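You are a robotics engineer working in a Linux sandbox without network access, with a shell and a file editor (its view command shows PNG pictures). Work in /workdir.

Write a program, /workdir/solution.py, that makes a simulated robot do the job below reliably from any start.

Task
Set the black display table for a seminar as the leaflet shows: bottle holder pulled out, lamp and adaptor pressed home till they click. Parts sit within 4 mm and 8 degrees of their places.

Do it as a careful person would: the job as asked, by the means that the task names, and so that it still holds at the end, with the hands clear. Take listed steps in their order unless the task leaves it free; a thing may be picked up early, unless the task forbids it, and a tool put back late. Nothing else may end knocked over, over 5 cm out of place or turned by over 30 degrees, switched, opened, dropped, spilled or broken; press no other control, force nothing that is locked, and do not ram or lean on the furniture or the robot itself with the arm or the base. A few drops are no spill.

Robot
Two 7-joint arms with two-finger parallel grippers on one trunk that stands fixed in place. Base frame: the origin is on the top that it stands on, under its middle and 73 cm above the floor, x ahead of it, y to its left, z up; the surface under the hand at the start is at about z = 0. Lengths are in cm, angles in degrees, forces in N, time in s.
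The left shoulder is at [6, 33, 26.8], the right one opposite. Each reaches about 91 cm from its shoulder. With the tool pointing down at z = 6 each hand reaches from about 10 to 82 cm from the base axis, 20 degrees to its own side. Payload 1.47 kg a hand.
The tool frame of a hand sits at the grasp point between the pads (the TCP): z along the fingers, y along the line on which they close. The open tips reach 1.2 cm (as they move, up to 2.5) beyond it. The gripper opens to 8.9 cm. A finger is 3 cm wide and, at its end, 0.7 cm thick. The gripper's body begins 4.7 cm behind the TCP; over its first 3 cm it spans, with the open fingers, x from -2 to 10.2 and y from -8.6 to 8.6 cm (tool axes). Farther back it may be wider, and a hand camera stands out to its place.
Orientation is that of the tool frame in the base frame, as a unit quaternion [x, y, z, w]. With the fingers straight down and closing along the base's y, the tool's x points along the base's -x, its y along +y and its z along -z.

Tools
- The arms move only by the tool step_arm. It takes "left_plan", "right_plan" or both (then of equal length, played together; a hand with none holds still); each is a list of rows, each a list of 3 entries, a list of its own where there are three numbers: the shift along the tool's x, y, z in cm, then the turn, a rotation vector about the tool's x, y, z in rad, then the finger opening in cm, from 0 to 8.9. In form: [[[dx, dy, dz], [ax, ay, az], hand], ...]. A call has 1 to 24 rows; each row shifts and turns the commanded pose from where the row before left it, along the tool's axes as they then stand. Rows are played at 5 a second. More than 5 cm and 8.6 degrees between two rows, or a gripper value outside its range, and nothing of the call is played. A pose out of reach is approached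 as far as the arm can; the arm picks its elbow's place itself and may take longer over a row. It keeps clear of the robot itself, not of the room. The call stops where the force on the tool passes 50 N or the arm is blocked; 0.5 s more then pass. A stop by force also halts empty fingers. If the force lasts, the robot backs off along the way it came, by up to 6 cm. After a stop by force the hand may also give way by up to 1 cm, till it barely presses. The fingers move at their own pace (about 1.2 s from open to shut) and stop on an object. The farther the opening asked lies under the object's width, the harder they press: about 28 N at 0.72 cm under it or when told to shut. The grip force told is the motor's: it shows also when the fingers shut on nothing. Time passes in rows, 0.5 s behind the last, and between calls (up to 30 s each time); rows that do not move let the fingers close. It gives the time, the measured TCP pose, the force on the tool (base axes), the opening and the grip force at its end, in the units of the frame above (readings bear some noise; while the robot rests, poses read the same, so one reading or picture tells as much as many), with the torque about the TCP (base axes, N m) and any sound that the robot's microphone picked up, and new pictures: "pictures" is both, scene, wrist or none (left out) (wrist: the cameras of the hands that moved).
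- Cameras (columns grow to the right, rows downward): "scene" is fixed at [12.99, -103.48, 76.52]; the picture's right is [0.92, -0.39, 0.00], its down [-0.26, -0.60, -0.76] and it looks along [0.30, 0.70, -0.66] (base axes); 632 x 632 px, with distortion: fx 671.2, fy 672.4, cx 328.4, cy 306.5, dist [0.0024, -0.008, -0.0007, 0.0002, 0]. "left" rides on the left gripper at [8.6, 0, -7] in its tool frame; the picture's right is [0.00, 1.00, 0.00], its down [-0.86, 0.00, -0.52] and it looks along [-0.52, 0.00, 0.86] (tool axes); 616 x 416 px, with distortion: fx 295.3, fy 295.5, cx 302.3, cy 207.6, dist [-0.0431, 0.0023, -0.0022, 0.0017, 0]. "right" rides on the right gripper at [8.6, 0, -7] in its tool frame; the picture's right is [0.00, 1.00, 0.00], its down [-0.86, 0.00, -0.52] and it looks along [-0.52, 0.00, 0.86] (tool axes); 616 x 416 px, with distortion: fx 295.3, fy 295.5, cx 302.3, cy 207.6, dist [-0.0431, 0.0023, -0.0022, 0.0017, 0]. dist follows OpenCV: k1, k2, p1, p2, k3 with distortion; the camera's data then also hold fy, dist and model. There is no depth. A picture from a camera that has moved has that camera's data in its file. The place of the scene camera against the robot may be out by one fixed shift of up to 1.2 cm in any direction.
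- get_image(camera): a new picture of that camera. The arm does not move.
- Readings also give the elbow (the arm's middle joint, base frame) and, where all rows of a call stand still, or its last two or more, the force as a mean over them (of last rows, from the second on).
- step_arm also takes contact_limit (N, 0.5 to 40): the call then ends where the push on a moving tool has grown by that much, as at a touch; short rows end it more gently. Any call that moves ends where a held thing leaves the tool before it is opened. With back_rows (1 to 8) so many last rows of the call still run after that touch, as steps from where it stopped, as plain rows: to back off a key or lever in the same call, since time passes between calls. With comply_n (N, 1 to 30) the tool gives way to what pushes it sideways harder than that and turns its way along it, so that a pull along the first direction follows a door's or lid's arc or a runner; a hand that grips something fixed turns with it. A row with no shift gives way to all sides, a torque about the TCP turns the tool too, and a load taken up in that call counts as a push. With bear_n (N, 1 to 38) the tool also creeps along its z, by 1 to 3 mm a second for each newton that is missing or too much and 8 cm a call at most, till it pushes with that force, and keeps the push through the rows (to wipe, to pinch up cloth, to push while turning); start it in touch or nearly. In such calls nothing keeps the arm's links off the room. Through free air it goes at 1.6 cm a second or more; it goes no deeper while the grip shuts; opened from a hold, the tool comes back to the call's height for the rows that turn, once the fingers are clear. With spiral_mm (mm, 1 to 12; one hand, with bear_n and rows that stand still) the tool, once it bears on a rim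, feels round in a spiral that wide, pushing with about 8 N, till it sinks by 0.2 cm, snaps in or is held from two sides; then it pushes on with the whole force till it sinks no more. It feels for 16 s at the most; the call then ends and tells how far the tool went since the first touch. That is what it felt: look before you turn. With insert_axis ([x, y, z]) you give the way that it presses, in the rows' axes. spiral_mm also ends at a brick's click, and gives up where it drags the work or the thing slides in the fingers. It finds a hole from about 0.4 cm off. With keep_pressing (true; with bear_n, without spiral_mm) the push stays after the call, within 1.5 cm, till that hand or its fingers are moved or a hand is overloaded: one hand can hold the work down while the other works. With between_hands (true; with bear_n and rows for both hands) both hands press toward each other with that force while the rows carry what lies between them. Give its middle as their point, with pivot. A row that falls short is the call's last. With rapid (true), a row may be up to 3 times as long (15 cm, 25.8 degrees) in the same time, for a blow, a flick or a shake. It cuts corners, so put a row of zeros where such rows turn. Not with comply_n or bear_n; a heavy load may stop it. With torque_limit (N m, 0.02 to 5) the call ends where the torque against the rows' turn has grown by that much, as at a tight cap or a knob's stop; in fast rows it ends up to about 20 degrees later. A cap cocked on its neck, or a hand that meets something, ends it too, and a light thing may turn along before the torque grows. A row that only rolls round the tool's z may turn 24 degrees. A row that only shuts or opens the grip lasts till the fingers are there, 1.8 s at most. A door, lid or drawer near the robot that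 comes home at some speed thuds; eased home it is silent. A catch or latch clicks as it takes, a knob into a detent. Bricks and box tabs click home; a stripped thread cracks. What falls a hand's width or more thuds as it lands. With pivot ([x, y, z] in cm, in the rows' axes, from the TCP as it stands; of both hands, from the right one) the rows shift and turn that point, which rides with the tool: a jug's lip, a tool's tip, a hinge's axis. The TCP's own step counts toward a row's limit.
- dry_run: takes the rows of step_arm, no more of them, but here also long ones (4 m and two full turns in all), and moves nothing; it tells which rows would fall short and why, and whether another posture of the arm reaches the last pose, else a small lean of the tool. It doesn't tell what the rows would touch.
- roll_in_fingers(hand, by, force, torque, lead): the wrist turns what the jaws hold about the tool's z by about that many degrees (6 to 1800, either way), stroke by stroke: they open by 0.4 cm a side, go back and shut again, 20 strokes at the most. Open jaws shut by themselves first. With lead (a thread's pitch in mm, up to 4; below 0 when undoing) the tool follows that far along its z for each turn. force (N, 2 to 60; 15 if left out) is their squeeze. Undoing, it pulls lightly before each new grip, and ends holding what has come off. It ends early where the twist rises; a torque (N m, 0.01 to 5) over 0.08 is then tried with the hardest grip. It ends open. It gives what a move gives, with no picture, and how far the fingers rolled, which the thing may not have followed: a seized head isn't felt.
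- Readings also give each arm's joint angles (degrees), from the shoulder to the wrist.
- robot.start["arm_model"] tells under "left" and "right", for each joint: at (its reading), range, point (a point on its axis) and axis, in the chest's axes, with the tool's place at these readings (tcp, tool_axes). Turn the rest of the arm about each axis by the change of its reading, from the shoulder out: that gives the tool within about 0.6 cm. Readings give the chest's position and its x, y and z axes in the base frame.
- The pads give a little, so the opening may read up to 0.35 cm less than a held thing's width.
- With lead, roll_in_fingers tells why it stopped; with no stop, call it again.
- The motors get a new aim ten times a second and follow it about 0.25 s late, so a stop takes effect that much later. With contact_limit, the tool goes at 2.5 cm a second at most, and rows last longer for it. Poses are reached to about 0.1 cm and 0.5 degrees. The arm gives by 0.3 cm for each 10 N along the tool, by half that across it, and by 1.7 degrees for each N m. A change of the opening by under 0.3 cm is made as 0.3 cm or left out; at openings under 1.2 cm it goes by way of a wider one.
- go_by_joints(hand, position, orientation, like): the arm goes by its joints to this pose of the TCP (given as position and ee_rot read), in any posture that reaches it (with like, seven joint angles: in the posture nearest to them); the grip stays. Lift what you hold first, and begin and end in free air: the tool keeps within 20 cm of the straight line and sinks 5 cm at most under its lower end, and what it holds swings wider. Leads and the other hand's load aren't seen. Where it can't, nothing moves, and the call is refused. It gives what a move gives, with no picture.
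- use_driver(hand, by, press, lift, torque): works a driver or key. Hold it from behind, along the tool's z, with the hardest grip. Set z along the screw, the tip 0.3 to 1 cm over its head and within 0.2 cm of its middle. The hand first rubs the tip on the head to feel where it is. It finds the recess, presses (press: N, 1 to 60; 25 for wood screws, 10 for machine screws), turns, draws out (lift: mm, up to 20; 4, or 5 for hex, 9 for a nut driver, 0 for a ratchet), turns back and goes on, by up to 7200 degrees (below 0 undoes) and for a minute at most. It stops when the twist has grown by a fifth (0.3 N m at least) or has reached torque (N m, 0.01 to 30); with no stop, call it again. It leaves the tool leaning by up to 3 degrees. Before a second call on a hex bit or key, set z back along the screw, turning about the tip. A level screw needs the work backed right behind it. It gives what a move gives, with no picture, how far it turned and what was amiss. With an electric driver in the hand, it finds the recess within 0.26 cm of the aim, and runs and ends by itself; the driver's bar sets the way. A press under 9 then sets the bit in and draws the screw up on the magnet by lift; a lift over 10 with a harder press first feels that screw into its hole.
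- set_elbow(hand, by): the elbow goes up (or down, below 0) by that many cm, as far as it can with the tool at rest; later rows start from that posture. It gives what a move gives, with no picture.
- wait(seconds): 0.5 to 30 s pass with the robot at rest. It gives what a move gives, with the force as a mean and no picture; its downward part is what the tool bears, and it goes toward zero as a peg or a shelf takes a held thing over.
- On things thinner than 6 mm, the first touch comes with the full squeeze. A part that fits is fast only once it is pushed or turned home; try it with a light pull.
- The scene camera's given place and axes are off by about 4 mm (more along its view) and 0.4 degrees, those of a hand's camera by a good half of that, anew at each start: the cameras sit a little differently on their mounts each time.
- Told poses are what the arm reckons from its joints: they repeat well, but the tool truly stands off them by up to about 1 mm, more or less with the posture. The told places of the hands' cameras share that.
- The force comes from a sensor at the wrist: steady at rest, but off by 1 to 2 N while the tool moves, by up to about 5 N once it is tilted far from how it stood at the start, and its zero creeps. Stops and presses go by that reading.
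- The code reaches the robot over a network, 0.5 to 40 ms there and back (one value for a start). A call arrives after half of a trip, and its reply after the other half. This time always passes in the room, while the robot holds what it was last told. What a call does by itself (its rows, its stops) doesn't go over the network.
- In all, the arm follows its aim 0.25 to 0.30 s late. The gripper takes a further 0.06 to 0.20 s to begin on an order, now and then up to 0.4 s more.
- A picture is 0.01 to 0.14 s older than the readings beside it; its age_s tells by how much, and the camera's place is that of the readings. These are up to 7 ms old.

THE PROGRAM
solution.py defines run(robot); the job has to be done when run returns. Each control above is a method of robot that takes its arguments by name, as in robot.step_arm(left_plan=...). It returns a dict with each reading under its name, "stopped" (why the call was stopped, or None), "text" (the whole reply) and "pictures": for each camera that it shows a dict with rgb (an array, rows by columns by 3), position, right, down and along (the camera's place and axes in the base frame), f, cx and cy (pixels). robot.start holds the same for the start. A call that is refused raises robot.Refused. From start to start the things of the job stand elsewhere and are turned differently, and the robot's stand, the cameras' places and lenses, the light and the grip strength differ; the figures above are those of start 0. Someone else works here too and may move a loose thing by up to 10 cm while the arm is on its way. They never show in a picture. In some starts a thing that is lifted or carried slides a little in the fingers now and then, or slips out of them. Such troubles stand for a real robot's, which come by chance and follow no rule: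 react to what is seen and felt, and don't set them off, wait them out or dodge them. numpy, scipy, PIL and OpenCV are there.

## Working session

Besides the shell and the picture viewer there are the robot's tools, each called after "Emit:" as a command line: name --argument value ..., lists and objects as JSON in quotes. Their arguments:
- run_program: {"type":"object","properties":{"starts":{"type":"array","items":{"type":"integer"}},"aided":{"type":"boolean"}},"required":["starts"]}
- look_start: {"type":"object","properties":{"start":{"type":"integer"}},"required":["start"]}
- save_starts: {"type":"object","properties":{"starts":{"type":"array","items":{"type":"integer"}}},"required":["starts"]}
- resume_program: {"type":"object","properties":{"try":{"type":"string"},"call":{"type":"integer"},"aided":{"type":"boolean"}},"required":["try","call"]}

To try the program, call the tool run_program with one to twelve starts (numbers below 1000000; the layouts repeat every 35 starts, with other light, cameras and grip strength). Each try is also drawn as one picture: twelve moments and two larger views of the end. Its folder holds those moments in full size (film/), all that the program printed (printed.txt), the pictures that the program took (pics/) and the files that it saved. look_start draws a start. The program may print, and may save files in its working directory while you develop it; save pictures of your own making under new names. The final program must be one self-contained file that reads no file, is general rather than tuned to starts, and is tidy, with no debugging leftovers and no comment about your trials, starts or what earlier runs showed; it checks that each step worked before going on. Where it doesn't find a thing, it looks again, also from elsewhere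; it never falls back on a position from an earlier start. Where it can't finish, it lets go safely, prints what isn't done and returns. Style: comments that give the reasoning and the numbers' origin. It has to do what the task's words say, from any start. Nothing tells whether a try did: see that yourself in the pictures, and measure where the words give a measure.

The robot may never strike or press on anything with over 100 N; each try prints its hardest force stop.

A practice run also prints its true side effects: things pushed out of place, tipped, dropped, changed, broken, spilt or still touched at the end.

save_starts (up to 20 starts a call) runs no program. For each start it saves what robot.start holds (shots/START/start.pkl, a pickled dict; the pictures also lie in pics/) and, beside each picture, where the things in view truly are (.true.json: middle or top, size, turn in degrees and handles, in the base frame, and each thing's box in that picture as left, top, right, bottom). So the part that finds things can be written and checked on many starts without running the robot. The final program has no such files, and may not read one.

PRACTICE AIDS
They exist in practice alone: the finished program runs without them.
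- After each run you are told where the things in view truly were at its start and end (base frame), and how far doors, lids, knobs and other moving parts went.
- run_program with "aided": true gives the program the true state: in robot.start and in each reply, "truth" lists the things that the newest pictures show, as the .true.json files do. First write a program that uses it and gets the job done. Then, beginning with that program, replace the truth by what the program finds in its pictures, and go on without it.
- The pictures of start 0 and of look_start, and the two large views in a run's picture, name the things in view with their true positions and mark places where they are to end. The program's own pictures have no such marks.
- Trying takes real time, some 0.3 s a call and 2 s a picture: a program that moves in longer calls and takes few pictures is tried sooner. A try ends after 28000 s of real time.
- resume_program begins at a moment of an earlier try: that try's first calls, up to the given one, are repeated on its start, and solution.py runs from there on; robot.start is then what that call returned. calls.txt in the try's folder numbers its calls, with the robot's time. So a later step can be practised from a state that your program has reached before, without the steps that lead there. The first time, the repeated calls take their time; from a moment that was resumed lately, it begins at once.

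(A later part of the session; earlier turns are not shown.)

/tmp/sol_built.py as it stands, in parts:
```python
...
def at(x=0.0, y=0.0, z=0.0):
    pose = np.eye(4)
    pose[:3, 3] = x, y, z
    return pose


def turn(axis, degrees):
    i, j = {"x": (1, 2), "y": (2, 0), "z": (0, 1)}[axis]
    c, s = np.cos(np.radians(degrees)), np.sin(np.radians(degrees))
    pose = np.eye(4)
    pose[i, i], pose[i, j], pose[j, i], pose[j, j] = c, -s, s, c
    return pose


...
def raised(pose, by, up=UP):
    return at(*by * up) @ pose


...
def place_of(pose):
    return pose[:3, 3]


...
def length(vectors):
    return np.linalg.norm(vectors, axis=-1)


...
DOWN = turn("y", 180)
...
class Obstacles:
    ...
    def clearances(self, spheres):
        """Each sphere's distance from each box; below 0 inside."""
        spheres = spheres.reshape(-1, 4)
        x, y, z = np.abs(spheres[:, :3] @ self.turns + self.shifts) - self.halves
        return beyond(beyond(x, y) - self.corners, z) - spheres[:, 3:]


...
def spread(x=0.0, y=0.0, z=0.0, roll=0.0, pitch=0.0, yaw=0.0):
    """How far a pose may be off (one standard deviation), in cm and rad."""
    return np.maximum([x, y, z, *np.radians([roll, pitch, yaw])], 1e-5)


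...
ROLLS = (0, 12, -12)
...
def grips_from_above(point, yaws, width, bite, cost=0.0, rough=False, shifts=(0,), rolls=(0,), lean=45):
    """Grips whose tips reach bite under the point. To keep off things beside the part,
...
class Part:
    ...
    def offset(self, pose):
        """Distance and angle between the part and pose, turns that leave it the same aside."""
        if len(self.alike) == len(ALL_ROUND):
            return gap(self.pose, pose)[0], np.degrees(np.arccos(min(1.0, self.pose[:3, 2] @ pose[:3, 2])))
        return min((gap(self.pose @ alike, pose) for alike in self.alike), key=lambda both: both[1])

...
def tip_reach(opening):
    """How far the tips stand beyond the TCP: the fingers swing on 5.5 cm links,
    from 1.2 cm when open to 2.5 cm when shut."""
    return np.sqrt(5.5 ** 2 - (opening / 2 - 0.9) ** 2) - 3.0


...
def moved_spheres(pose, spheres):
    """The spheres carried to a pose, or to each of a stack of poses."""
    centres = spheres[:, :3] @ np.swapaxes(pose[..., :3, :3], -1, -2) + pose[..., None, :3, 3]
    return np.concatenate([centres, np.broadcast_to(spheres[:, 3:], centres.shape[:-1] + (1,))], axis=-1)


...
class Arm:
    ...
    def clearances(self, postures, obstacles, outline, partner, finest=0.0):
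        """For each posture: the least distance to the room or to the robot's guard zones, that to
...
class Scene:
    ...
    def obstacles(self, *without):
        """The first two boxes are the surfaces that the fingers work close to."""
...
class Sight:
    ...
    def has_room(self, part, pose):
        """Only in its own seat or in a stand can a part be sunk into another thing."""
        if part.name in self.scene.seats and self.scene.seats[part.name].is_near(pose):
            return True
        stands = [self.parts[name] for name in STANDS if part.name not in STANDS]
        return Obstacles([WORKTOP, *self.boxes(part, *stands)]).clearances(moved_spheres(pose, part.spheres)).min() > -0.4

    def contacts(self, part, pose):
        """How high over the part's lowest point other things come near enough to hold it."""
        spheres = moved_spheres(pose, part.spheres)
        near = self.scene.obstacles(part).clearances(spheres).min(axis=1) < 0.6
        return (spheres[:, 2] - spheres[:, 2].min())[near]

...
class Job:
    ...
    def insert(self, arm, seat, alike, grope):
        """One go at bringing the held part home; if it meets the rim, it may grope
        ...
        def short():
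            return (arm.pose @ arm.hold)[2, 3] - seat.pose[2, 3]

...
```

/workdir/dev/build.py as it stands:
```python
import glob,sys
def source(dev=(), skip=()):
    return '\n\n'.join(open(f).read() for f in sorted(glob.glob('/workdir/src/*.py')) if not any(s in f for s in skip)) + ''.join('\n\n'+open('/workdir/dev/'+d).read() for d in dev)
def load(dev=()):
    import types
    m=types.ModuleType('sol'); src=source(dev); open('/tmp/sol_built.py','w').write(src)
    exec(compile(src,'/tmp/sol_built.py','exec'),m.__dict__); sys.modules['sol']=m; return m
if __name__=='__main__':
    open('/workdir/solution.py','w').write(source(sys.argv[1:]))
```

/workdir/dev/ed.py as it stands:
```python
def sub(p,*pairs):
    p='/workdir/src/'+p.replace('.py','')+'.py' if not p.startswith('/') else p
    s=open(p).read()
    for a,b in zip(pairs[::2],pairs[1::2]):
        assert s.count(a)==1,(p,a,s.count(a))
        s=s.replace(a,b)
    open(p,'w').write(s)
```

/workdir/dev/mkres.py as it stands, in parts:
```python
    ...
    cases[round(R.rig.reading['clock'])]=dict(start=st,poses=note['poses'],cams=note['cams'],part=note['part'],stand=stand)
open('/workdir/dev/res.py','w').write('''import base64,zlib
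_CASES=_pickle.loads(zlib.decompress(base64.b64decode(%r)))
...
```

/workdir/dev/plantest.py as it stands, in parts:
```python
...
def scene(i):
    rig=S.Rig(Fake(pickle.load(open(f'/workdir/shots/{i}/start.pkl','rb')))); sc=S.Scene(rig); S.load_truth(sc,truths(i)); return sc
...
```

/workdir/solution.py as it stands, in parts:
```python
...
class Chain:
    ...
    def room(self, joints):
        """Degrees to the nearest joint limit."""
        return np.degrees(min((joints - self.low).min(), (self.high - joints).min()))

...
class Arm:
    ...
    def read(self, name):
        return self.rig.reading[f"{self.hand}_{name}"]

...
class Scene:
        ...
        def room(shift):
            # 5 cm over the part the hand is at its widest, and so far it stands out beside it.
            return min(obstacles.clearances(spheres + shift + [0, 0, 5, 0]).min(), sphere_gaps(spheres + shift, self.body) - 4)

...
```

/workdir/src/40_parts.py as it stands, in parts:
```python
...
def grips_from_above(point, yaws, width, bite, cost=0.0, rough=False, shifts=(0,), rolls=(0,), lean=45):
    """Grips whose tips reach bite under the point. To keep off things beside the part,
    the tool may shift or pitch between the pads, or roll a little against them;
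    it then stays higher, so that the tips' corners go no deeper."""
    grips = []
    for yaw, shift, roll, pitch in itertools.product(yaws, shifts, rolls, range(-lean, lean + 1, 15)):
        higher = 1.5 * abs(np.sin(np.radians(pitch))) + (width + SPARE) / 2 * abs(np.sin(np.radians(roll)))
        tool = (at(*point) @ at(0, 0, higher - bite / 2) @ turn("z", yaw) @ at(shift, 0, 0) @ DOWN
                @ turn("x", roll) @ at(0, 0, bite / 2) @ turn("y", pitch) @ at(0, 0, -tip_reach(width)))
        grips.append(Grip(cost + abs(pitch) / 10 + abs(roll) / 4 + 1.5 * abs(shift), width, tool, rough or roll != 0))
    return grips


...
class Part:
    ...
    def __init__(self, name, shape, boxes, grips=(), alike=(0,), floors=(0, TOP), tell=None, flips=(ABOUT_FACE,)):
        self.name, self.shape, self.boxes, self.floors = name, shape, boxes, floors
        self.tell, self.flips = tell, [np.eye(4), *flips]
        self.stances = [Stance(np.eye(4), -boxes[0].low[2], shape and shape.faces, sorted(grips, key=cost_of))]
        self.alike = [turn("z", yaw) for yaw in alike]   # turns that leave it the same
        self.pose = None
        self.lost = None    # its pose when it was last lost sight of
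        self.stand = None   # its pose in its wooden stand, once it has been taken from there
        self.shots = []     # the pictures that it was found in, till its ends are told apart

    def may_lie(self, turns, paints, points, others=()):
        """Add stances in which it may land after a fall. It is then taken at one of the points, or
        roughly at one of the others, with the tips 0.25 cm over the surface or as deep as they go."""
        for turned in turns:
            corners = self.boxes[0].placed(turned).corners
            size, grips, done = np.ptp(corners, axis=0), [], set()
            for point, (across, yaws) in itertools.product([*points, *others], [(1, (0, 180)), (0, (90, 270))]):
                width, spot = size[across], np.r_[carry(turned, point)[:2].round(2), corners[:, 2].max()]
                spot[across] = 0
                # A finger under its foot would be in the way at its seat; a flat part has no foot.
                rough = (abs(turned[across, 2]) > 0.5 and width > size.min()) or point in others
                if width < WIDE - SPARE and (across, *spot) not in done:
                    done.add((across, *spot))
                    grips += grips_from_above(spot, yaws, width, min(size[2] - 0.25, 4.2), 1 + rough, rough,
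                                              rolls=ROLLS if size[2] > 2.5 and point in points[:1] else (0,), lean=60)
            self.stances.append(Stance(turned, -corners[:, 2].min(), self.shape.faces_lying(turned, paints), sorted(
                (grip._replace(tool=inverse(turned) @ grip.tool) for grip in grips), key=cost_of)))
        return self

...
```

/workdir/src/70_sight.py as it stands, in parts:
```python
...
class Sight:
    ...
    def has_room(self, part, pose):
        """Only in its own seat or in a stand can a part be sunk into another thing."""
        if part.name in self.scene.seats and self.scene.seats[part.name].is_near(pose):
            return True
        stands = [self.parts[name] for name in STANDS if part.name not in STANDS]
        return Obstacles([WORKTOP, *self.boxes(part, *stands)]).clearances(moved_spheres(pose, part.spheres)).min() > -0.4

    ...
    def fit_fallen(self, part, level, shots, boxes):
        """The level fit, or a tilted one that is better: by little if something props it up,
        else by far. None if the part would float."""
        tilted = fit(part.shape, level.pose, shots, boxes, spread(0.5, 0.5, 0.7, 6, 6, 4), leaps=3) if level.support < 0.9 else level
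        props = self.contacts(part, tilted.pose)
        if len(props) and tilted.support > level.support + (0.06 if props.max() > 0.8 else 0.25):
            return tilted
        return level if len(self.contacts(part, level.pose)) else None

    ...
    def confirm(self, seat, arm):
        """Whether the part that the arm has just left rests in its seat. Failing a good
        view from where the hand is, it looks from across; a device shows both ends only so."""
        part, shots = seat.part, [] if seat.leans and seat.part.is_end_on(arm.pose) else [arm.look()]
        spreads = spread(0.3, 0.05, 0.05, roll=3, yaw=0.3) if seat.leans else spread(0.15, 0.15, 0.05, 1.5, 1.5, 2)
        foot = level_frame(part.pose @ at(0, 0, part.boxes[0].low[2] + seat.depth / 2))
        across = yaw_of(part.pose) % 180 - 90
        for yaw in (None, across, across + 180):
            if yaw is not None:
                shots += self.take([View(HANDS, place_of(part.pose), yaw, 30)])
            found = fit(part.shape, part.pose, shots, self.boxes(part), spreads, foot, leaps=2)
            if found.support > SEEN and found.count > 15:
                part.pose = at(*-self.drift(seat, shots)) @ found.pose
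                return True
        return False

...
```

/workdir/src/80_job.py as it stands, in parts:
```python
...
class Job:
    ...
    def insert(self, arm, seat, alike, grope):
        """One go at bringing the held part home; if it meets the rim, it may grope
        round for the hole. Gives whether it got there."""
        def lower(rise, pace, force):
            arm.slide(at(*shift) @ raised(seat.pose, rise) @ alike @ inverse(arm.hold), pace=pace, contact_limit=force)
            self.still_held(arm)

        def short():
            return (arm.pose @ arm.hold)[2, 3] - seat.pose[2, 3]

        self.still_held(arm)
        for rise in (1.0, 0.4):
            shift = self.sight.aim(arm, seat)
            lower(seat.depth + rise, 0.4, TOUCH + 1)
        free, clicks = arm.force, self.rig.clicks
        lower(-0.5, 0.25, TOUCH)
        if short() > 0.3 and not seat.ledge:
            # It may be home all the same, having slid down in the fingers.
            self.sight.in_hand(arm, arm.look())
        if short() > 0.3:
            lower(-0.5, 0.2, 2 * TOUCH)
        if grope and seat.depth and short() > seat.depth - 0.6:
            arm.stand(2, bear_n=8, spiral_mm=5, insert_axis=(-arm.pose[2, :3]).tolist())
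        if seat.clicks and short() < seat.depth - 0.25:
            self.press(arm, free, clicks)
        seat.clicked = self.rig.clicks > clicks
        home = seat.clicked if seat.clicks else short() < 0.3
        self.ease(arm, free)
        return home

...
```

```bash
cd /workdir && cat > /tmp/e1.py <<'EOF'
import sys; sys.path.insert(0,'/workdir/dev')
from ed import sub
sub('40_parts',
'''        tool = (at(*point) @ at(0, 0, higher - bite / 2) @ turn("z", yaw) @ at(shift, 0, 0) @ DOWN
                @ turn("x", roll) @ at(0, 0, bite / 2) @ turn("y", pitch) @ at(0, 0, -tip_reach(width)))''',
'''        tool = (at(*point) @ at(0, 0, -bite / 2) @ turn("z", yaw) @ at(shift, 0, 0) @ DOWN
                @ turn("x", roll) @ at(0, 0, bite / 2 - higher) @ turn("y", pitch) @ at(0, 0, -tip_reach(width)))''',
'''                    grips += grips_from_above(spot, yaws, width, min(size[2] - 0.25, 4.2), 1 + rough, rough,
                                              rolls=ROLLS if size[2] > 2.5 and point in points[:1] else (0,), lean=60)''',
'''                    grips += grips_from_above(spot, yaws, width, min(size[2] - 0.25, 4.2), 1 + rough, rough, lean=60)''',
'''        self.shots = []     # the pictures that it was found in, till its ends are told apart
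''',
'''        self.shots = []     # the pictures that it was found in, till its ends are told apart
        self.mirages = []   # poses in which it seemed to be, where the fingers then shut on nothing
''')
sub('70_sight',
'''        """Only in its own seat or in a stand can a part be sunk into another thing."""
''',
'''        """Only in its own seat or in a stand can a part be sunk into another thing."""
        if any(distance < 1.5 and angle < 20 for distance, angle in (part.offset(mirage, pose) for mirage in part.mirages)):
            return False
''',
'''        props = self.contacts(part, tilted.pose)
''',
'''        # The pictures tell height poorly, but nothing sinks into the surfaces.
        sunk = -self.scene.obstacles().clearances(moved_spheres(tilted.pose, part.spheres))[:, :2].min()
        tilted = tilted._replace(pose=raised(tilted.pose, sunk * (0 < sunk < 0.6)))
        props = self.contacts(part, tilted.pose)
''',
'''        spreads = spread(0.3, 0.05, 0.05, roll=3, yaw=0.3) if seat.leans else spread(0.15, 0.15, 0.05, 1.5, 1.5, 2)
''',
'''        # Only a hole can hold a part aslant.
        spreads = (spread(0.3, 0.05, 0.05, roll=3, yaw=0.3) if seat.leans else
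                   spread(0.15, 0.15, 0.05, 1.5, 1.5, 2) if seat.depth else spread(0.3, 0.3, yaw=3))
''')
sub('80_job',
'''        home = seat.clicked if seat.clicks else short() < 0.3
''',
'''        # On a bare surface, a part that hangs askew touches early and then settles by itself.
        home = seat.clicked if seat.clicks else short() < (0.3 if seat.depth else 1.2)
''')
EOF
python3 /tmp/e1.py && grep -n "offset(" src/*.py
```

```text
src/40_parts.py:139:    def offset(self, pose):
src/40_parts.py:338:        distance, angle = self.part.offset(self.rest)
src/70_sight.py:123:        if any(distance < 1.5 and angle < 20 for distance, angle in (part.offset(mirage, pose) for mirage in part.mirages)):
src/80_job.py:46:            distance, angle = part.offset(planned)
```

```bash
cd /workdir && cat > /tmp/e1.py <<'EOF'
import sys; sys.path.insert(0,'/workdir/dev')
from ed import sub
sub('40_parts',
'''        self.mirages = []   # poses in which it seemed to be, where the fingers then shut on nothing
''','''        self.mirages = []   # places at which it seemed to be, but the fingers shut on nothing
''')
sub('70_sight',
'''        if any(distance < 1.5 and angle < 20 for distance, angle in (part.offset(mirage, pose) for mirage in part.mirages)):
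            return False
''','',
'''                if shows and self.has_room(part, found.pose):
''','''                if shows and self.has_room(part, found.pose) and not part.is_mirage(found.pose):
''')
sub('40_parts',
'''    def turn_by(self, flip):
''','''    def is_mirage(self, pose):
        return any(length(place_of(pose) - place) < 1.5 for place in self.mirages)

    def turn_by(self, flip):
''')
sub('80_job',
'''            felt = arm.opening
''','''            felt = arm.opening
            if felt < 0.3:
                part.mirages.append(place_of(part.pose))
''',
'''        part.pose, self.scene.seats[part.name].clicked = None, False
''','''        part.pose, part.mirages, self.scene.seats[part.name].clicked = None, [], False
''')
EOF
python3 /tmp/e1.py && export OMP_NUM_THREADS=1 OPENBLAS_NUM_THREADS=1 && (timeout 570 python3 dev/dry.py $(seq 0 17) > /tmp/d1.txt 2>&1 & timeout 570 python3 dev/dry.py $(seq 18 34) > /tmp/d2.txt 2>&1; wait; cat /tmp/d1.txt /tmp/d2.txt)
```

```text
0 bloc:l2.3 ^24 mark:r0.0 ^14 mark:r0.4 ^14 adap:r0.5 ^18 post:r0.0 ^19 head:r1.4 ^25 bott:l0.0 ^13 tabl:r0.8 ^33 phon:r0.0 ^12 | hops 114 15s
1 bloc:l2.3 ^24 mark:l0.0 ^13 mark:l0.4 ^13 adap:l4.1 ^19 post:r0.0 ^18 head:r5.0 ^25 bott:l0.0 ^12 ->[9,-15,8] bott:l0.0 ^13 tabl:r0.6 ^33 phon:r0.2 ^13 | hops 117 15s
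2 bloc:l2.0 ^12 mark:l0.3 ^14 mark:l0.9 ^13 adap:l0.0 ^13 post:l0.0 ^18 head:l1.5 ^34 bott:r0.2 ^18 ->[9,-9,8] bott:l0.0 ^13 tabl:r0.8 ^33 phon:r0.2 ^12 | hops 119 17s
3 bloc:l1.1 ^24 mark:l0.0 ^15 mark:l0.4 ^15 adap:r0.8 ^12 post:r0.0 ^24 head:r7.5 ^25 bott:l0.0 ^12 ->[9,-15,8] bott:l0.0 ^13 tabl:r2.3 ^33 phon:r0.1 ^13 | hops 119 19s
4 bloc:l7.7 ^24 mark:l0.2 ^13 mark:l1.1 ^14 adap:r0.0 ^12 post:l0.0 ^18 head:l1.5 ^25 bott:l2.1 ^13 tabl:r1.0 ^33 phon:r0.4 ^12 | hops 132 18s
5 bloc:r3.1 ^12 mark:l0.0 ^13 mark:l0.4 ^13 adap:l2.2 ^12 post:l0.0 ^18 head:l1.5 ^25 bott:l0.0 ^13 ->[9,-15,8] bott:l0.0 ^14 tabl:r0.5 ^33 phon:r0.1 ^12 | hops 144 21s
6 bloc:r1.5 ^33 mark:l0.0 ^14 mark:l0.4 ^13 adap:r1.9 ^12 post:l0.0 ^26 head:l1.7 ^34 bott:l0.0 ^14 ->[9,-15,8] bott:l0.0 ^14 tabl:r1.6 ^33 phon:r0.8 ^18 | hops 169 25s
7 bloc:r0.2 ^13 mark:l0.0 ^13 mark:l0.4 ^13 adap:r2.2 ^24 post:l0.0 ^18 head:l1.9 ^34 bott:r0.0 ^13 ->[14,-3,8] bott:l0.0 ^17 tabl:r0.5 ^33 phon:r0.4 ^12 | hops 165 23s
8 bott:r0.0 ^18 ->[33,25,15] bloc:l2.9 ^12 mark:l0.0 ^13 mark:l0.4 ^13 adap:r2.3 ^19 post:l0.0 ^19 head:l0.0 ^25 bott:l0.9 ^16 tabl:r1.5 ^33 phon:r1.2 ^12 | hops 170 20s
9 bloc:l2.5 ^13 mark:l0.0 ^14 mark:l0.4 ^14 adap:r2.2 ^13 post:r0.0 ^18 head:r5.9 ^25 bott:r0.5 ^17 tabl:r0.8 ^24 phon:r0.0 ^11 | hops 114 14s
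10 bloc:r0.2 ^12 mark:l0.4 ^14 mark:l0.8 ^13 adap:r4.2 ^27 post:l0.0 ^18 head:l3.1 ^9 ->[9,-21,1] head:r5.5 ^25 bott:l1.1 ^13 tabl:r1.7 ^33 phon:r0.1 ^12 | hops 158 26s
11 bloc:r5.6 ^18 mark:l0.0 ^13 mark:l0.4 ^14 adap:l0.0 ^12 post:l0.0 ^18 head:l3.1 ^12 ->[9,-15,1] head:l1.5 ^34 bott:r1.6 ^13 tabl:r3.7 ^29 phon:r0.0 ^17 | hops 126 20s
12 bloc:l3.0 ^33 mark:l0.0 ^24 mark:l1.8 ^24 adap:r0.4 ^17 post:r1.9 ^18 head:r5.2 ^37 bott:l0.0 ^12 tabl:r0.6 ^33 phon:r0.3 ^13 | hops 113 15s
13 bloc:l0.2 ^12 mark:l0.0 ^13 mark:l0.4 ^13 adap:l0.0 ^12 post:l0.0 ^18 head:l4.2 ^12 ->[9,-21,1] head:r5.5 ^25 bott:l0.2 ^14 ->[9,-15,8] bott:l0.0 ^14 tabl:r0.4 ^33 phon:r0.0 ^17 | hops 153 28s
14 bloc:r0.2 ^12 mark:l0.0 ^13 mark:l0.4 ^13 adap:l0.0 ^12 post:l0.0 ^18 head:l1.9 ^34 bott:l2.0 ^12 tabl:r1.1 ^33 phon:r0.5 ^18 | hops 138 16s
15 bloc:l2.1 ^12 mark:l0.0 ^13 mark:l0.4 ^13 adap:r2.0 ^13 post:l0.0 ^18 head:r6.1 ^25 bott:r1.5 ^24 tabl:r0.4 ^33 phon:r0.0 ^12 | hops 121 16s
16 bloc:l1.6 ^12 mark:l0.0 ^13 mark:l0.4 ^13 adap:l0.1 ^13 post:l0.0 ^18 head:l1.5 ^25 bott:r0.2 ^15 ->[9,-9,8] bott:l0.0 ^13 tabl:r3.2 ^31 phon:r0.0 ^17 | hops 131 19s
17 bloc:l1.2 ^12 mark:l0.5 ^13 mark:l1.3 ^13 adap:r2.7 ^33 post:l0.0 ^16 head:l7.2 ^9 ->[9,-21,1] head:l0.5 ^34 bott:l0.2 ^12 ->[28,20,15] bott:l0.8 ^16 tabl:r0.8 ^33 phon:r1.6 ^33 | hops 151 23s
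18 bloc:r4.2 ^12 mark:l0.0 ^14 mark:l0.4 ^14 adap:l2.4 ^13 post:r1.5 ^18 head:r12.1 ^25 ->[9,-21,1] head:r5.5 ^25 bott:l0.9 ^10 tabl:r0.6 ^33 phon:r0.3 ^11 | hops 139 26s
19 bloc:r1.4 ^24 mark:l0.0 ^13 mark:l0.4 ^13 adap:r0.0 ^12 post:l0.0 ^15 head:l0.6 ^26 bott:l1.5 ^13 tabl:r0.6 ^33 phon:r0.4 ^33 | hops 164 18s
20 incomplete 'display table bottle holder'
21 bloc:r0.2 ^13 mark:l0.0 ^13 mark:l0.4 ^13 adap:l0.5 ^13 post:r2.9 ^25 head:r9.9 ^31 ->[9,21,1] head:r6.0 ^34 bott:r0.3 ^12 tabl:r1.1 ^33 phon:r1.4 ^33 | hops 135 22s
22 bloc:r1.0 ^13 mark:l0.0 ^13 mark:l0.4 ^22 adap:l0.0 ^13 post:l0.1 ^18 head:l3.9 ^34 bott:r0.2 ^17 ->[9,-9,8] bott:l0.0 ^13 tabl:r1.2 ^33 phon:r1.0 ^18 | hops 148 19s
23 bloc:l2.9 ^24 mark:l0.0 ^14 mark:l0.4 ^14 adap:l1.5 ^13 post:r0.0 ^18 head:r5.9 ^25 bott:l0.0 ^13 tabl:r0.5 ^33 phon:r0.3 ^18 | hops 114 12s
24 bloc:r0.2 ^12 mark:l0.0 ^14 mark:l0.4 ^13 adap:l2.2 ^13 post:l0.0 ^18 head:l1.5 ^25 bott:r0.2 ^14 ->[9,-9,8] bott:l0.0 ^13 tabl:r1.6 ^33 phon:r1.3 ^18 | hops 145 18s
25 bloc:r0.2 ^12 mark:l0.0 ^13 mark:l0.4 ^13 adap:l0.7 ^13 post:l0.0 ^19 head:l2.3 ^33 ->[9,-15,1] head:l1.5 ^34 bott:l0.0 ^13 tabl:r0.6 ^33 phon:r0.1 ^12 | hops 146 19s
26 bloc:l0.2 ^12 mark:l0.0 ^13 mark:l0.4 ^13 adap:l0.8 ^12 post:l0.0 ^19 head:l1.5 ^25 bott:l0.0 ^13 ->[9,-15,8] bott:l0.0 ^14 tabl:r0.9 ^33 phon:r0.2 ^12 | hops 122 17s
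27 bloc:l1.1 ^12 mark:l0.0 ^13 mark:l0.4 ^13 adap:l1.8 ^13 post:l1.5 ^20 head:l5.6 ^33 ->[9,-21,1] head:r5.8 ^34 bott:r0.0 ^12 ->[33,15,15] bott:l0.0 ^16 tabl:r1.2 ^33 phon:r1.3 ^12 | hops 126 20s
28 bloc:l0.2 ^13 mark:l0.6 ^14 mark:l0.9 ^13 adap:r2.8 ^12 post:l0.0 ^17 head:l2.2 ^34 bott:l1.6 ^12 tabl:r0.4 ^33 phon:r0.2 ^18 | hops 135 12s
29 bloc:l2.1 ^12 mark:r1.5 ^24 mark:l1.8 ^13 adap:r0.4 ^12 post:l0.0 ^15 head:l0.9 ^25 bott:r0.2 ^12 tabl:r0.4 ^33 phon:r0.1 ^33 | hops 141 18s
30 bloc:r0.9 ^24 mark:l0.0 ^13 mark:l0.4 ^13 adap:l3.2 ^14 post:l0.0 ^18 head:l1.5 ^25 bott:l0.0 ^13 tabl:r0.4 ^33 phon:r0.0 ^17 | hops 139 14s
31 bott:r0.1 ^14 ->[14,-3,8] bloc:r1.6 ^12 mark:l0.0 ^13 mark:l0.4 ^13 adap:r0.7 ^13 post:l0.0 ^18 head:l4.4 ^34 bott:l0.0 ^17 tabl:r0.6 ^33 phon:r0.2 ^12 | hops 164 21s
32 bloc:r2.1 ^12 mark:r0.0 ^13 mark:l0.4 ^14 adap:l4.5 ^22 ->[19,3,3] adap:r0.0 ^18 post:r0.0 ^19 head:r3.4 ^25 bott:l0.0 ^13 tabl:r0.8 ^33 phon:r0.0 ^12 | hops 143 18s
33 bloc:l0.3 ^12 mark:l0.0 ^13 mark:l0.4 ^14 adap:r0.8 ^24 post:r0.0 ^24 head:r4.1 ^34 bott:l0.0 ^13 ->[19,3,8] bott:l0.0 ^13 tabl:r2.0 ^33 phon:r0.1 ^13 | hops 120 20s
34 bloc:l0.4 ^13 mark:l0.0 ^14 mark:l0.4 ^24 adap:l1.5 ^14 post:r0.0 ^18 head:r3.0 ^25 bott:l0.0 ^12 tabl:r0.6 ^33 phon:r0.3 ^12 | hops 111 13s
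```

```bash
cd /workdir && ls runs | tail -8 && ls runs/024_start217 | head -20 && cat dev/sum.sh dev/rec.py dev/spy.py dev/drop.py
```

```text
022_start212
022_start213
022_start214
023_start208
024_start215
024_start216
024_start217
024_start218
calls.pkl
calls.txt
film
film.png
log.txt
notes.pkl
pics
printed.txt
solution.py
#!/bin/bash
# short digest of runs
for d in "$@"; do echo "## $(basename $d) $(grep END $d/log.txt)"
grep -E "^!!|DROPPED|dragplan|GAVEUP|LETGO|LENGTH|MISSING|detour|REFUSED|Error|SPIRAL|insert False|confirm.*False|check.*False|heard: .*thud|force stop|locate.*tilt [1-9]|^== " $d/log.txt | sed -E 's/^== ([a-z ]+) [0-9]+ .*/=\1/; s/ +SPIRAL.*/sp/; s/; the commanded pose.*//; s/ +REFUSED.*/REF/; s/the (left|right) arm did not arrive: stopped \((left|right) hand\): //; s/, /,/g' | cut -c1-150 | awk '/^=|^sp|^REF/{printf "%s ",$0; next}{printf "\n   %s\n",$0}' | grep -v "^$"; echo
grep -E "^ +[0-9]+ hand" $d/log.txt | sed -E 's/^ +([0-9]+) .*moved \[([^]]*)\] ang ([0-9.]+) err \[([^]]*)\].*/\1,\2,\3,\4/' | awk -F, '{if ($4*$4>0.05||$6*$6+$7*$7+$8*$8>0.07) printf "(#%s dz%s a%s e%s%s%s) ", $1,$4,$5,$6,$7,$8}'
grep JUDGE $d/log.txt | sed -E 's/ y-?[0-9]+ t[0-3];/;/g' | cut -c1-260; done | grep -v "^$"
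# ---- development only: recorder
import pickle as _pickle, builtins as _b, time as _time
_log = None
def say(*a):
    global _log
    _log = _log or open('log.txt', 'w')
    _b.print(*[np.round(x, 2).tolist() if isinstance(x, np.ndarray) else (round(float(x), 2) if isinstance(x, (float, np.floating)) else x) for x in a], file=_log, flush=True)
class Recorder:
    def __init__(s, robot):
        s.r = robot; s.Refused = robot.Refused; s.start = robot.start; s.f = open('calls.pkl', 'wb'); s.n = 0; s.truth = {}; s.all = []; s.last = []
        s.keep('start', {}, robot.start)
    def keep(s, name, a, r):
        d = dict(r)
        d['pictures'] = {c: {**p, 'rgb': cv2.imencode('.png', p['rgb'], [cv2.IMWRITE_PNG_COMPRESSION, 1])[1]} for c, p in (r.get('pictures') or {}).items()}
        _pickle.dump((name, a, d), s.f); s.f.flush()
        if r.get('truth') and r.get('pictures'): s.last = r['truth']; s.all += r['truth']
        for t in r.get('truth') or []: s.truth[t['name']] = t
    def __getattr__(s, name):
        def f(**a):
            try: r = getattr(s.r, name)(**a)
            except s.Refused as e:
                _pickle.dump((name, a, str(e)), s.f); say('   REFUSED', name, str(e)); raise
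            s.n += 1; s.keep(name, a, r)
            extra = [l for l in r['text'].split('\n') if not l.startswith(('clock', 'left_', 'right_', 'chest', 'left joints', 'right joints', 'pictures', 'taken'))]
            extra = [l.replace('the force on the tool changed by as much as was asked; the commanded pose now lies on the row\'s line, as far along as the tool got', 'TOUCH') for l in extra]
            if extra: say('   #', s.n, name, r.get('clock'), ' | '.join(extra)[:420])
            return r
        return f
def tpose(t):
    return flat(t['centre'][0], t['centre'][1], t['yaw'], t['centre'][2])
# ---- development only: logging against the truth (never fed back into the program)
import traceback as _tb
NAMES = {'pen block':'pen block','adaptor':'mains adaptor','lamp post':'lamp post','lamp head':'lamp head','bottle':'small bottle','tablet':'display tablet','phone':'phone',
  'first marker':'board marker','second marker':'board marker','adaptor rest':'adaptor rest'}
_R = None; _fits = []
def _err(name, pose, frame=None):
    ts = [t for t in _R.last if t['name'] == NAMES.get(name)] or [t for t in _R.all[::-1] if t['name'] == NAMES.get(name)][:2 if 'marker' in name else 1]
    if not ts or pose is None: return ''
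    t = min(ts, key=lambda t: length(np.array(t['centre']) - place_of(pose)))
    d = place_of(pose) - t['centre']
    if frame is not None: d = d @ frame[:3, :3]
    dy = (yaw_of(pose) - t['yaw'] + 45) % 90 - 45 if name not in ('bottle', 'first marker', 'second marker') else 0
    return 'err %s yaw %.1f tilt %s' % (np.round(d, 2).tolist(), dy, t['tilt'])
def _wrap(cls, name, after=None, before=None):
    f = getattr(cls, name) if cls else globals()[name]
    def g(*a, **k):
        if before: before(*a, **k)
        r = f(*a, **k)
        if after: after(r, *a, **k)
        return r
    setattr(cls, name, g) if cls else globals().__setitem__(name, g)
_notes = []
def _note(kind, part, arm, **k):
    _notes.append(dict(kind=kind, part=part.name, n=_R.n, hand=arm.hand, held=arm.held and arm.held.name, hold=None if arm.hold is None else arm.hold.copy(),
        poses={n: None if p.pose is None else p.pose.copy() for n, p in _job.scene.parts.items()}, cams={a.hand: (a.camera.error, a.camera.gain) for a in _job.scene.arms}, **k))
_wrap(None, 'fit', lambda r, *a, **k: _fits.append(r))
_sup = lambda i=-1: '%.2f/%d' % _fits[i][1:]
_wrap(Sight, 'check', lambda r, s, part, arm: say(' ', _R.n, 'check', part.name, r, _sup(), _err(part.name, part.pose) or place_of(inverse(s.table.pose) @ part.pose)), lambda s, part, arm: _note('check', part, arm))
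_held = lambda arm: ('moved', place_of(arm.hold) - place_of(_notes[-1]['hold']), 'ang', gap(arm.hold, _notes[-1]['hold'])[1], _err(arm.held.name, arm.pose @ arm.hold, arm.pose))
_wrap(Sight, 'in_hand', lambda r, s, arm, shot: say(' ', _R.n, 'hand', _sup(-5), '%.2f' % max(f.support for f in _fits[-4:]), *_held(arm)), lambda s, arm, shot: _note('hand', arm.held, arm))
_wrap(Sight, 'settle_hold', lambda r, s, arm: say(' ', _R.n, 'rest', _sup(), *_held(arm)), lambda s, arm: _note('check', arm.held, arm))
_wrap(Sight, 'confirm', lambda r, s, seat, arm: (say(' ', _R.n, 'confirm', seat.part.name, r, _sup(), 'off %.2f %.1f' % seat.part.offset(seat.rest), _err(seat.part.name, seat.part.pose)), _note('confirm', seat.part, arm)))
_wrap(Sight, 'aim', lambda r, s, arm, seat: say('      shift', r, _sup(), *([_err(arm.held.name, arm.pose @ arm.hold, arm.pose)] if seat.leans else [])), lambda s, arm, seat: seat.leans and _note('hand', arm.held, arm))
_wrap(Sight, 'locate', lambda r, s, part, shots, fallen=False: say(' ', _R.n, 'locate', part.name, len(shots), r and (np.round(place_of(inverse(s.table.pose) @ part.pose), 1).tolist(), 'up', np.round(part.pose[2, :3], 2).tolist()), _err(part.name, part.pose)))
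_wrap(Sight, 'tell_ends', lambda r, s, part: say(' ', _R.n, 'ends', part.name, yaw_of(part.pose), _R.truth.get(NAMES[part.name], {}).get('yaw')))
_wrap(Job, 'install', None, lambda s, seat: say('==', seat.part.name, _R.n, s.rig.reading.get('clock'), 'cpu', _time.process_time()))
_wrap(Job, 'pull_holder', None, lambda s: say('== pull', _R.n))
_wrap(Job, 'close_in', None, lambda s, plan, part: say('  plan', part.name, plan.arm.hand, plan.cost, 'width', plan.grip.width, 'tilt', np.degrees(np.arccos(-(part.pose @ plan.grip.tool)[2, 2]))))
_wrap(Job, 'insert', lambda r, s, arm, seat, alike, grope: say(' ', _R.n, 'insert', r, 'off', place_of(arm.pose @ arm.hold) - place_of(seat.pose)))
_wrap(Arm, 'play', lambda r, arm, rows, **o: 'spiral_mm' in o and say('      SPIRAL', place_of(arm.pose)))
_wrap(Job, 'try_length', lambda r, s, arm, *a: say(' ', _R.n, 'LENGTH', place_of(arm.hold) - place_of(_notes[-1]['hold'])))
_wrap(Sight, 'missing', lambda r, s, shots, parts: r and say('  MISSING', [p.name for p in r]))
_wrap(Job, 'let_go', None, lambda s, arm: say('  LETGO', arm.held.name, arm.is_empty, place_of(arm.pose)))
_wrap(Scene, 'detour', lambda r, s, seat: say('  detour', seat.part.name, r and (round(r[0], 1), np.round(place_of(r[1].pose), 1).tolist())))
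_wrap(Job, 'drag', lambda r, s, part: say('  DRAG', part.name, r))
_wrap(Scene, 'plan_drag', lambda r, s, part: r and say('  dragplan', r[0].hand, carry(inverse(s.table.pose), place_of(r[2])), r[2][:3, 2], place_of(r[3]) - place_of(r[2])))
def print(*a): say('!!', _R.n, *a); _b.print(*a)
def _judge():
    h = [t for t in _R.all if t['name'] == 'display table bottle holder']
    if not h: return
    _R.get_image(camera='scene'); tb = flat(h[0]['centre'][0] - 5.8, h[0]['centre'][1] - HOLDER_Y, 0); out = []
    for name, seat in _job.scene.seats.items():
        if 'second' in name: continue
        for t in [t for t in _R.last if t['name'] == NAMES[name]] or [t for t in _R.all if t['name'] == NAMES[name]][-1:]:
            out.append('%s %s y%d t%d' % (name.split()[-1][:4], np.round(carry(inverse(tb), t['centre']), 1).tolist(), t['yaw'], t['tilt']))
    say('JUDGE', '; '.join(out).replace(', ', ','))
def run(robot):
    global _R, _job
    _R = Recorder(robot); _job = Job(_R)
    try: _job.run(); _judge()
    except Exception: say(_tb.format_exc()); raise
    finally: _pickle.dump(_notes, open('notes.pkl', 'wb')); say('END', _job.rig.reading.get('clock'), 'cpu', _time.process_time())
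# ---- development only: open the fingers once for each chosen part, to practise the recovery
DROP = globals().get('DROP') or list(NAMES)
_dropped = set(); _rng = None; _when = {}
def _drop(arm, moving=None):
    part = arm.held; _dropped.add(part.name); z = place_of(arm.pose @ arm.hold)
    if moving is None: arm.grip(arm.width + 0.8)
    else: arm.play([[(arm.pose[:3, :3].T @ moving).tolist(), [0, 0, 0], o] for o in (0, arm.width + 0.8, arm.width + 0.8)]); arm.asked = arm.width + 0.8
    arm.rig.call('wait', seconds=1.5); arm.grip(0)
    _R.get_image(camera='scene'); ts = [t for t in _R.last if t['name'] == NAMES[part.name]]; tb = inverse(_job.scene.table.pose)
    say('DROPPED', part.name, _R.n, 'from', np.round(carry(tb, z)).tolist(), 'to', [(np.round(carry(tb, t['centre']), 1).tolist(), t['yaw'], t['tilt']) for t in ts])
    if arm.is_empty: raise Trouble(f'the {part.name} was let fall')
def _due(arm, phase):
    global _rng
    _rng = _rng or np.random.default_rng(int(_R.start['pictures']['scene']['rgb'].astype(int).sum()) + globals().get('SEED', 0))
    if not arm.held or arm.held.name not in DROP or arm.held.name in _dropped: return False
    return _when.setdefault(arm.held.name, str(_rng.choice(['lift', 'way']))) == phase
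_wrap(Job, 'lift', lambda r, s, arm: _due(arm, 'lift') and _drop(arm))
_travel = Arm.travel
def _travel_drop(arm, goal, obstacles):
    if _due(arm, 'way'):
        way = [arm.joints] + (arm.route(goal, obstacles) or [goal]); u = _rng.uniform(0.1, 0.95) * (len(way) - 1); k = int(u)
        mid = way[k] + (u - k) * (way[k + 1] - way[k])
        for node in way[1:k + 1] + [mid]: _travel(arm, node, obstacles)
        _drop(arm)
    _travel(arm, goal, obstacles)
Arm.travel = _travel_drop
# give up a step sooner, and go on with the others
_skip = set(); _to_do = Job.to_do; _attempt = Job.attempt; _said = []
def _todo(s): return {k: v for k, v in _to_do(s).items() if k not in _skip}
Job.to_do = _todo
class _Enough(Exception): pass
_print = print
def print(*a):
    _print(*a); _said.append(a[0])
    if ('no hand gets' in a[0] or 'not to be seen' in a[0]) and not any(arm.held for arm in _job.scene.arms): raise _Enough
def _att(s, step):
    name = next(iter(s.to_do()), None)
    try:
        if _attempt(s, step): return True
    except _Enough: pass
    if step in (s.start, s.inspect): return False
    say('GAVEUP', name); _skip.add(name); s.busy = s.aim = None
    for p in [p for p in s.scene.loose if p.pose is None]: s.scene.loose.remove(p); _skip.add(f'put the {p.name} in its place')
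    if 'block' in name: _skip.update(['put the first marker in its place', 'put the second marker in its place'])
    if 'post' in name: _skip.add('put the lamp head in its place')
    if 'pull' in name: _skip.add('put the bottle in its place')
    return True
Job.attempt = _att
```

```bash
cd /workdir && cat > src/00_header.py <<'EOF'
"""Set the black display table for a seminar, in the order that its leaflet shows.

The pen block goes into its pocket and the two markers into the block. The adaptor,
the lamp post and the lamp head are pressed home till each clicks. The bottle holder
is pulled out and takes the bottle; the tablet and the phone go into their slots.

Both hand cameras first look round. Each thing is found by its colours, and its
outline is then fitted to the edges in all the pictures. For each step, the hand, the
grip and the way with the most room are chosen against a model of the arms and the room.
A part is looked at again before it is taken, over its seat and after it is let go;
it is lowered by touch. What has been moved or has slipped is sought anew.
"""
EOF
sed -i "s/return '\\\\n\\\\n'.join(open(f).read() for f in sorted(glob.glob('\/workdir\/src\/\*.py')) if not any(s in f for s in skip))/return '\\\\n\\\\n'.join(open(f).read() for f in sorted(glob.glob('\/workdir\/src\/*.py')) if not any(s in f for s in skip)).replace('\"\"\"\\\\n\\\\n\\\\nimport','\"\"\"\\\\n\\\\nimport')/" dev/build.py && cat dev/build.py && python3 dev/build.py && head -20 solution.py && python3 -c "import ast;ast.parse(open('solution.py').read())" && (python3 -m pyflakes solution.py || true)
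```

```text
import glob,sys
def source(dev=(), skip=()):
    return '\n\n'.join(open(f).read() for f in sorted(glob.glob('/workdir/src/*.py')) if not any(s in f for s in skip)).replace('"""\n\n\nimport','"""\n\nimport') + ''.join('\n\n'+open('/workdir/dev/'+d).read() for d in dev)
def load(dev=()):
    import types
    m=types.ModuleType('sol'); src=source(dev); open('/tmp/sol_built.py','w').write(src)
    exec(compile(src,'/tmp/sol_built.py','exec'),m.__dict__); sys.modules['sol']=m; return m
if __name__=='__main__':
    open('/workdir/solution.py','w').write(source(sys.argv[1:]))
"""Set the black display table for a seminar, in the order that its leaflet shows.

The pen block goes into its pocket and the two markers into the block. The adaptor,
the lamp post and the lamp head are pressed home till each clicks. The bottle holder
is pulled out and takes the bottle; the tablet and the phone go into their slots.

Both hand cameras first look round. Each thing is found by its colours, and its
outline is then fitted to the edges in all the pictures. For each step, the hand, the
grip and the way with the most room are chosen against a model of the arms and the room.
A part is looked at again before it is taken, over its seat and after it is let go;
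it is lowered by touch. What has been moved or has slipped is sought anew.
"""

import collections
import contextlib
import functools
import heapq
import itertools
import cv2
python3.13: No module named pyflakes
```

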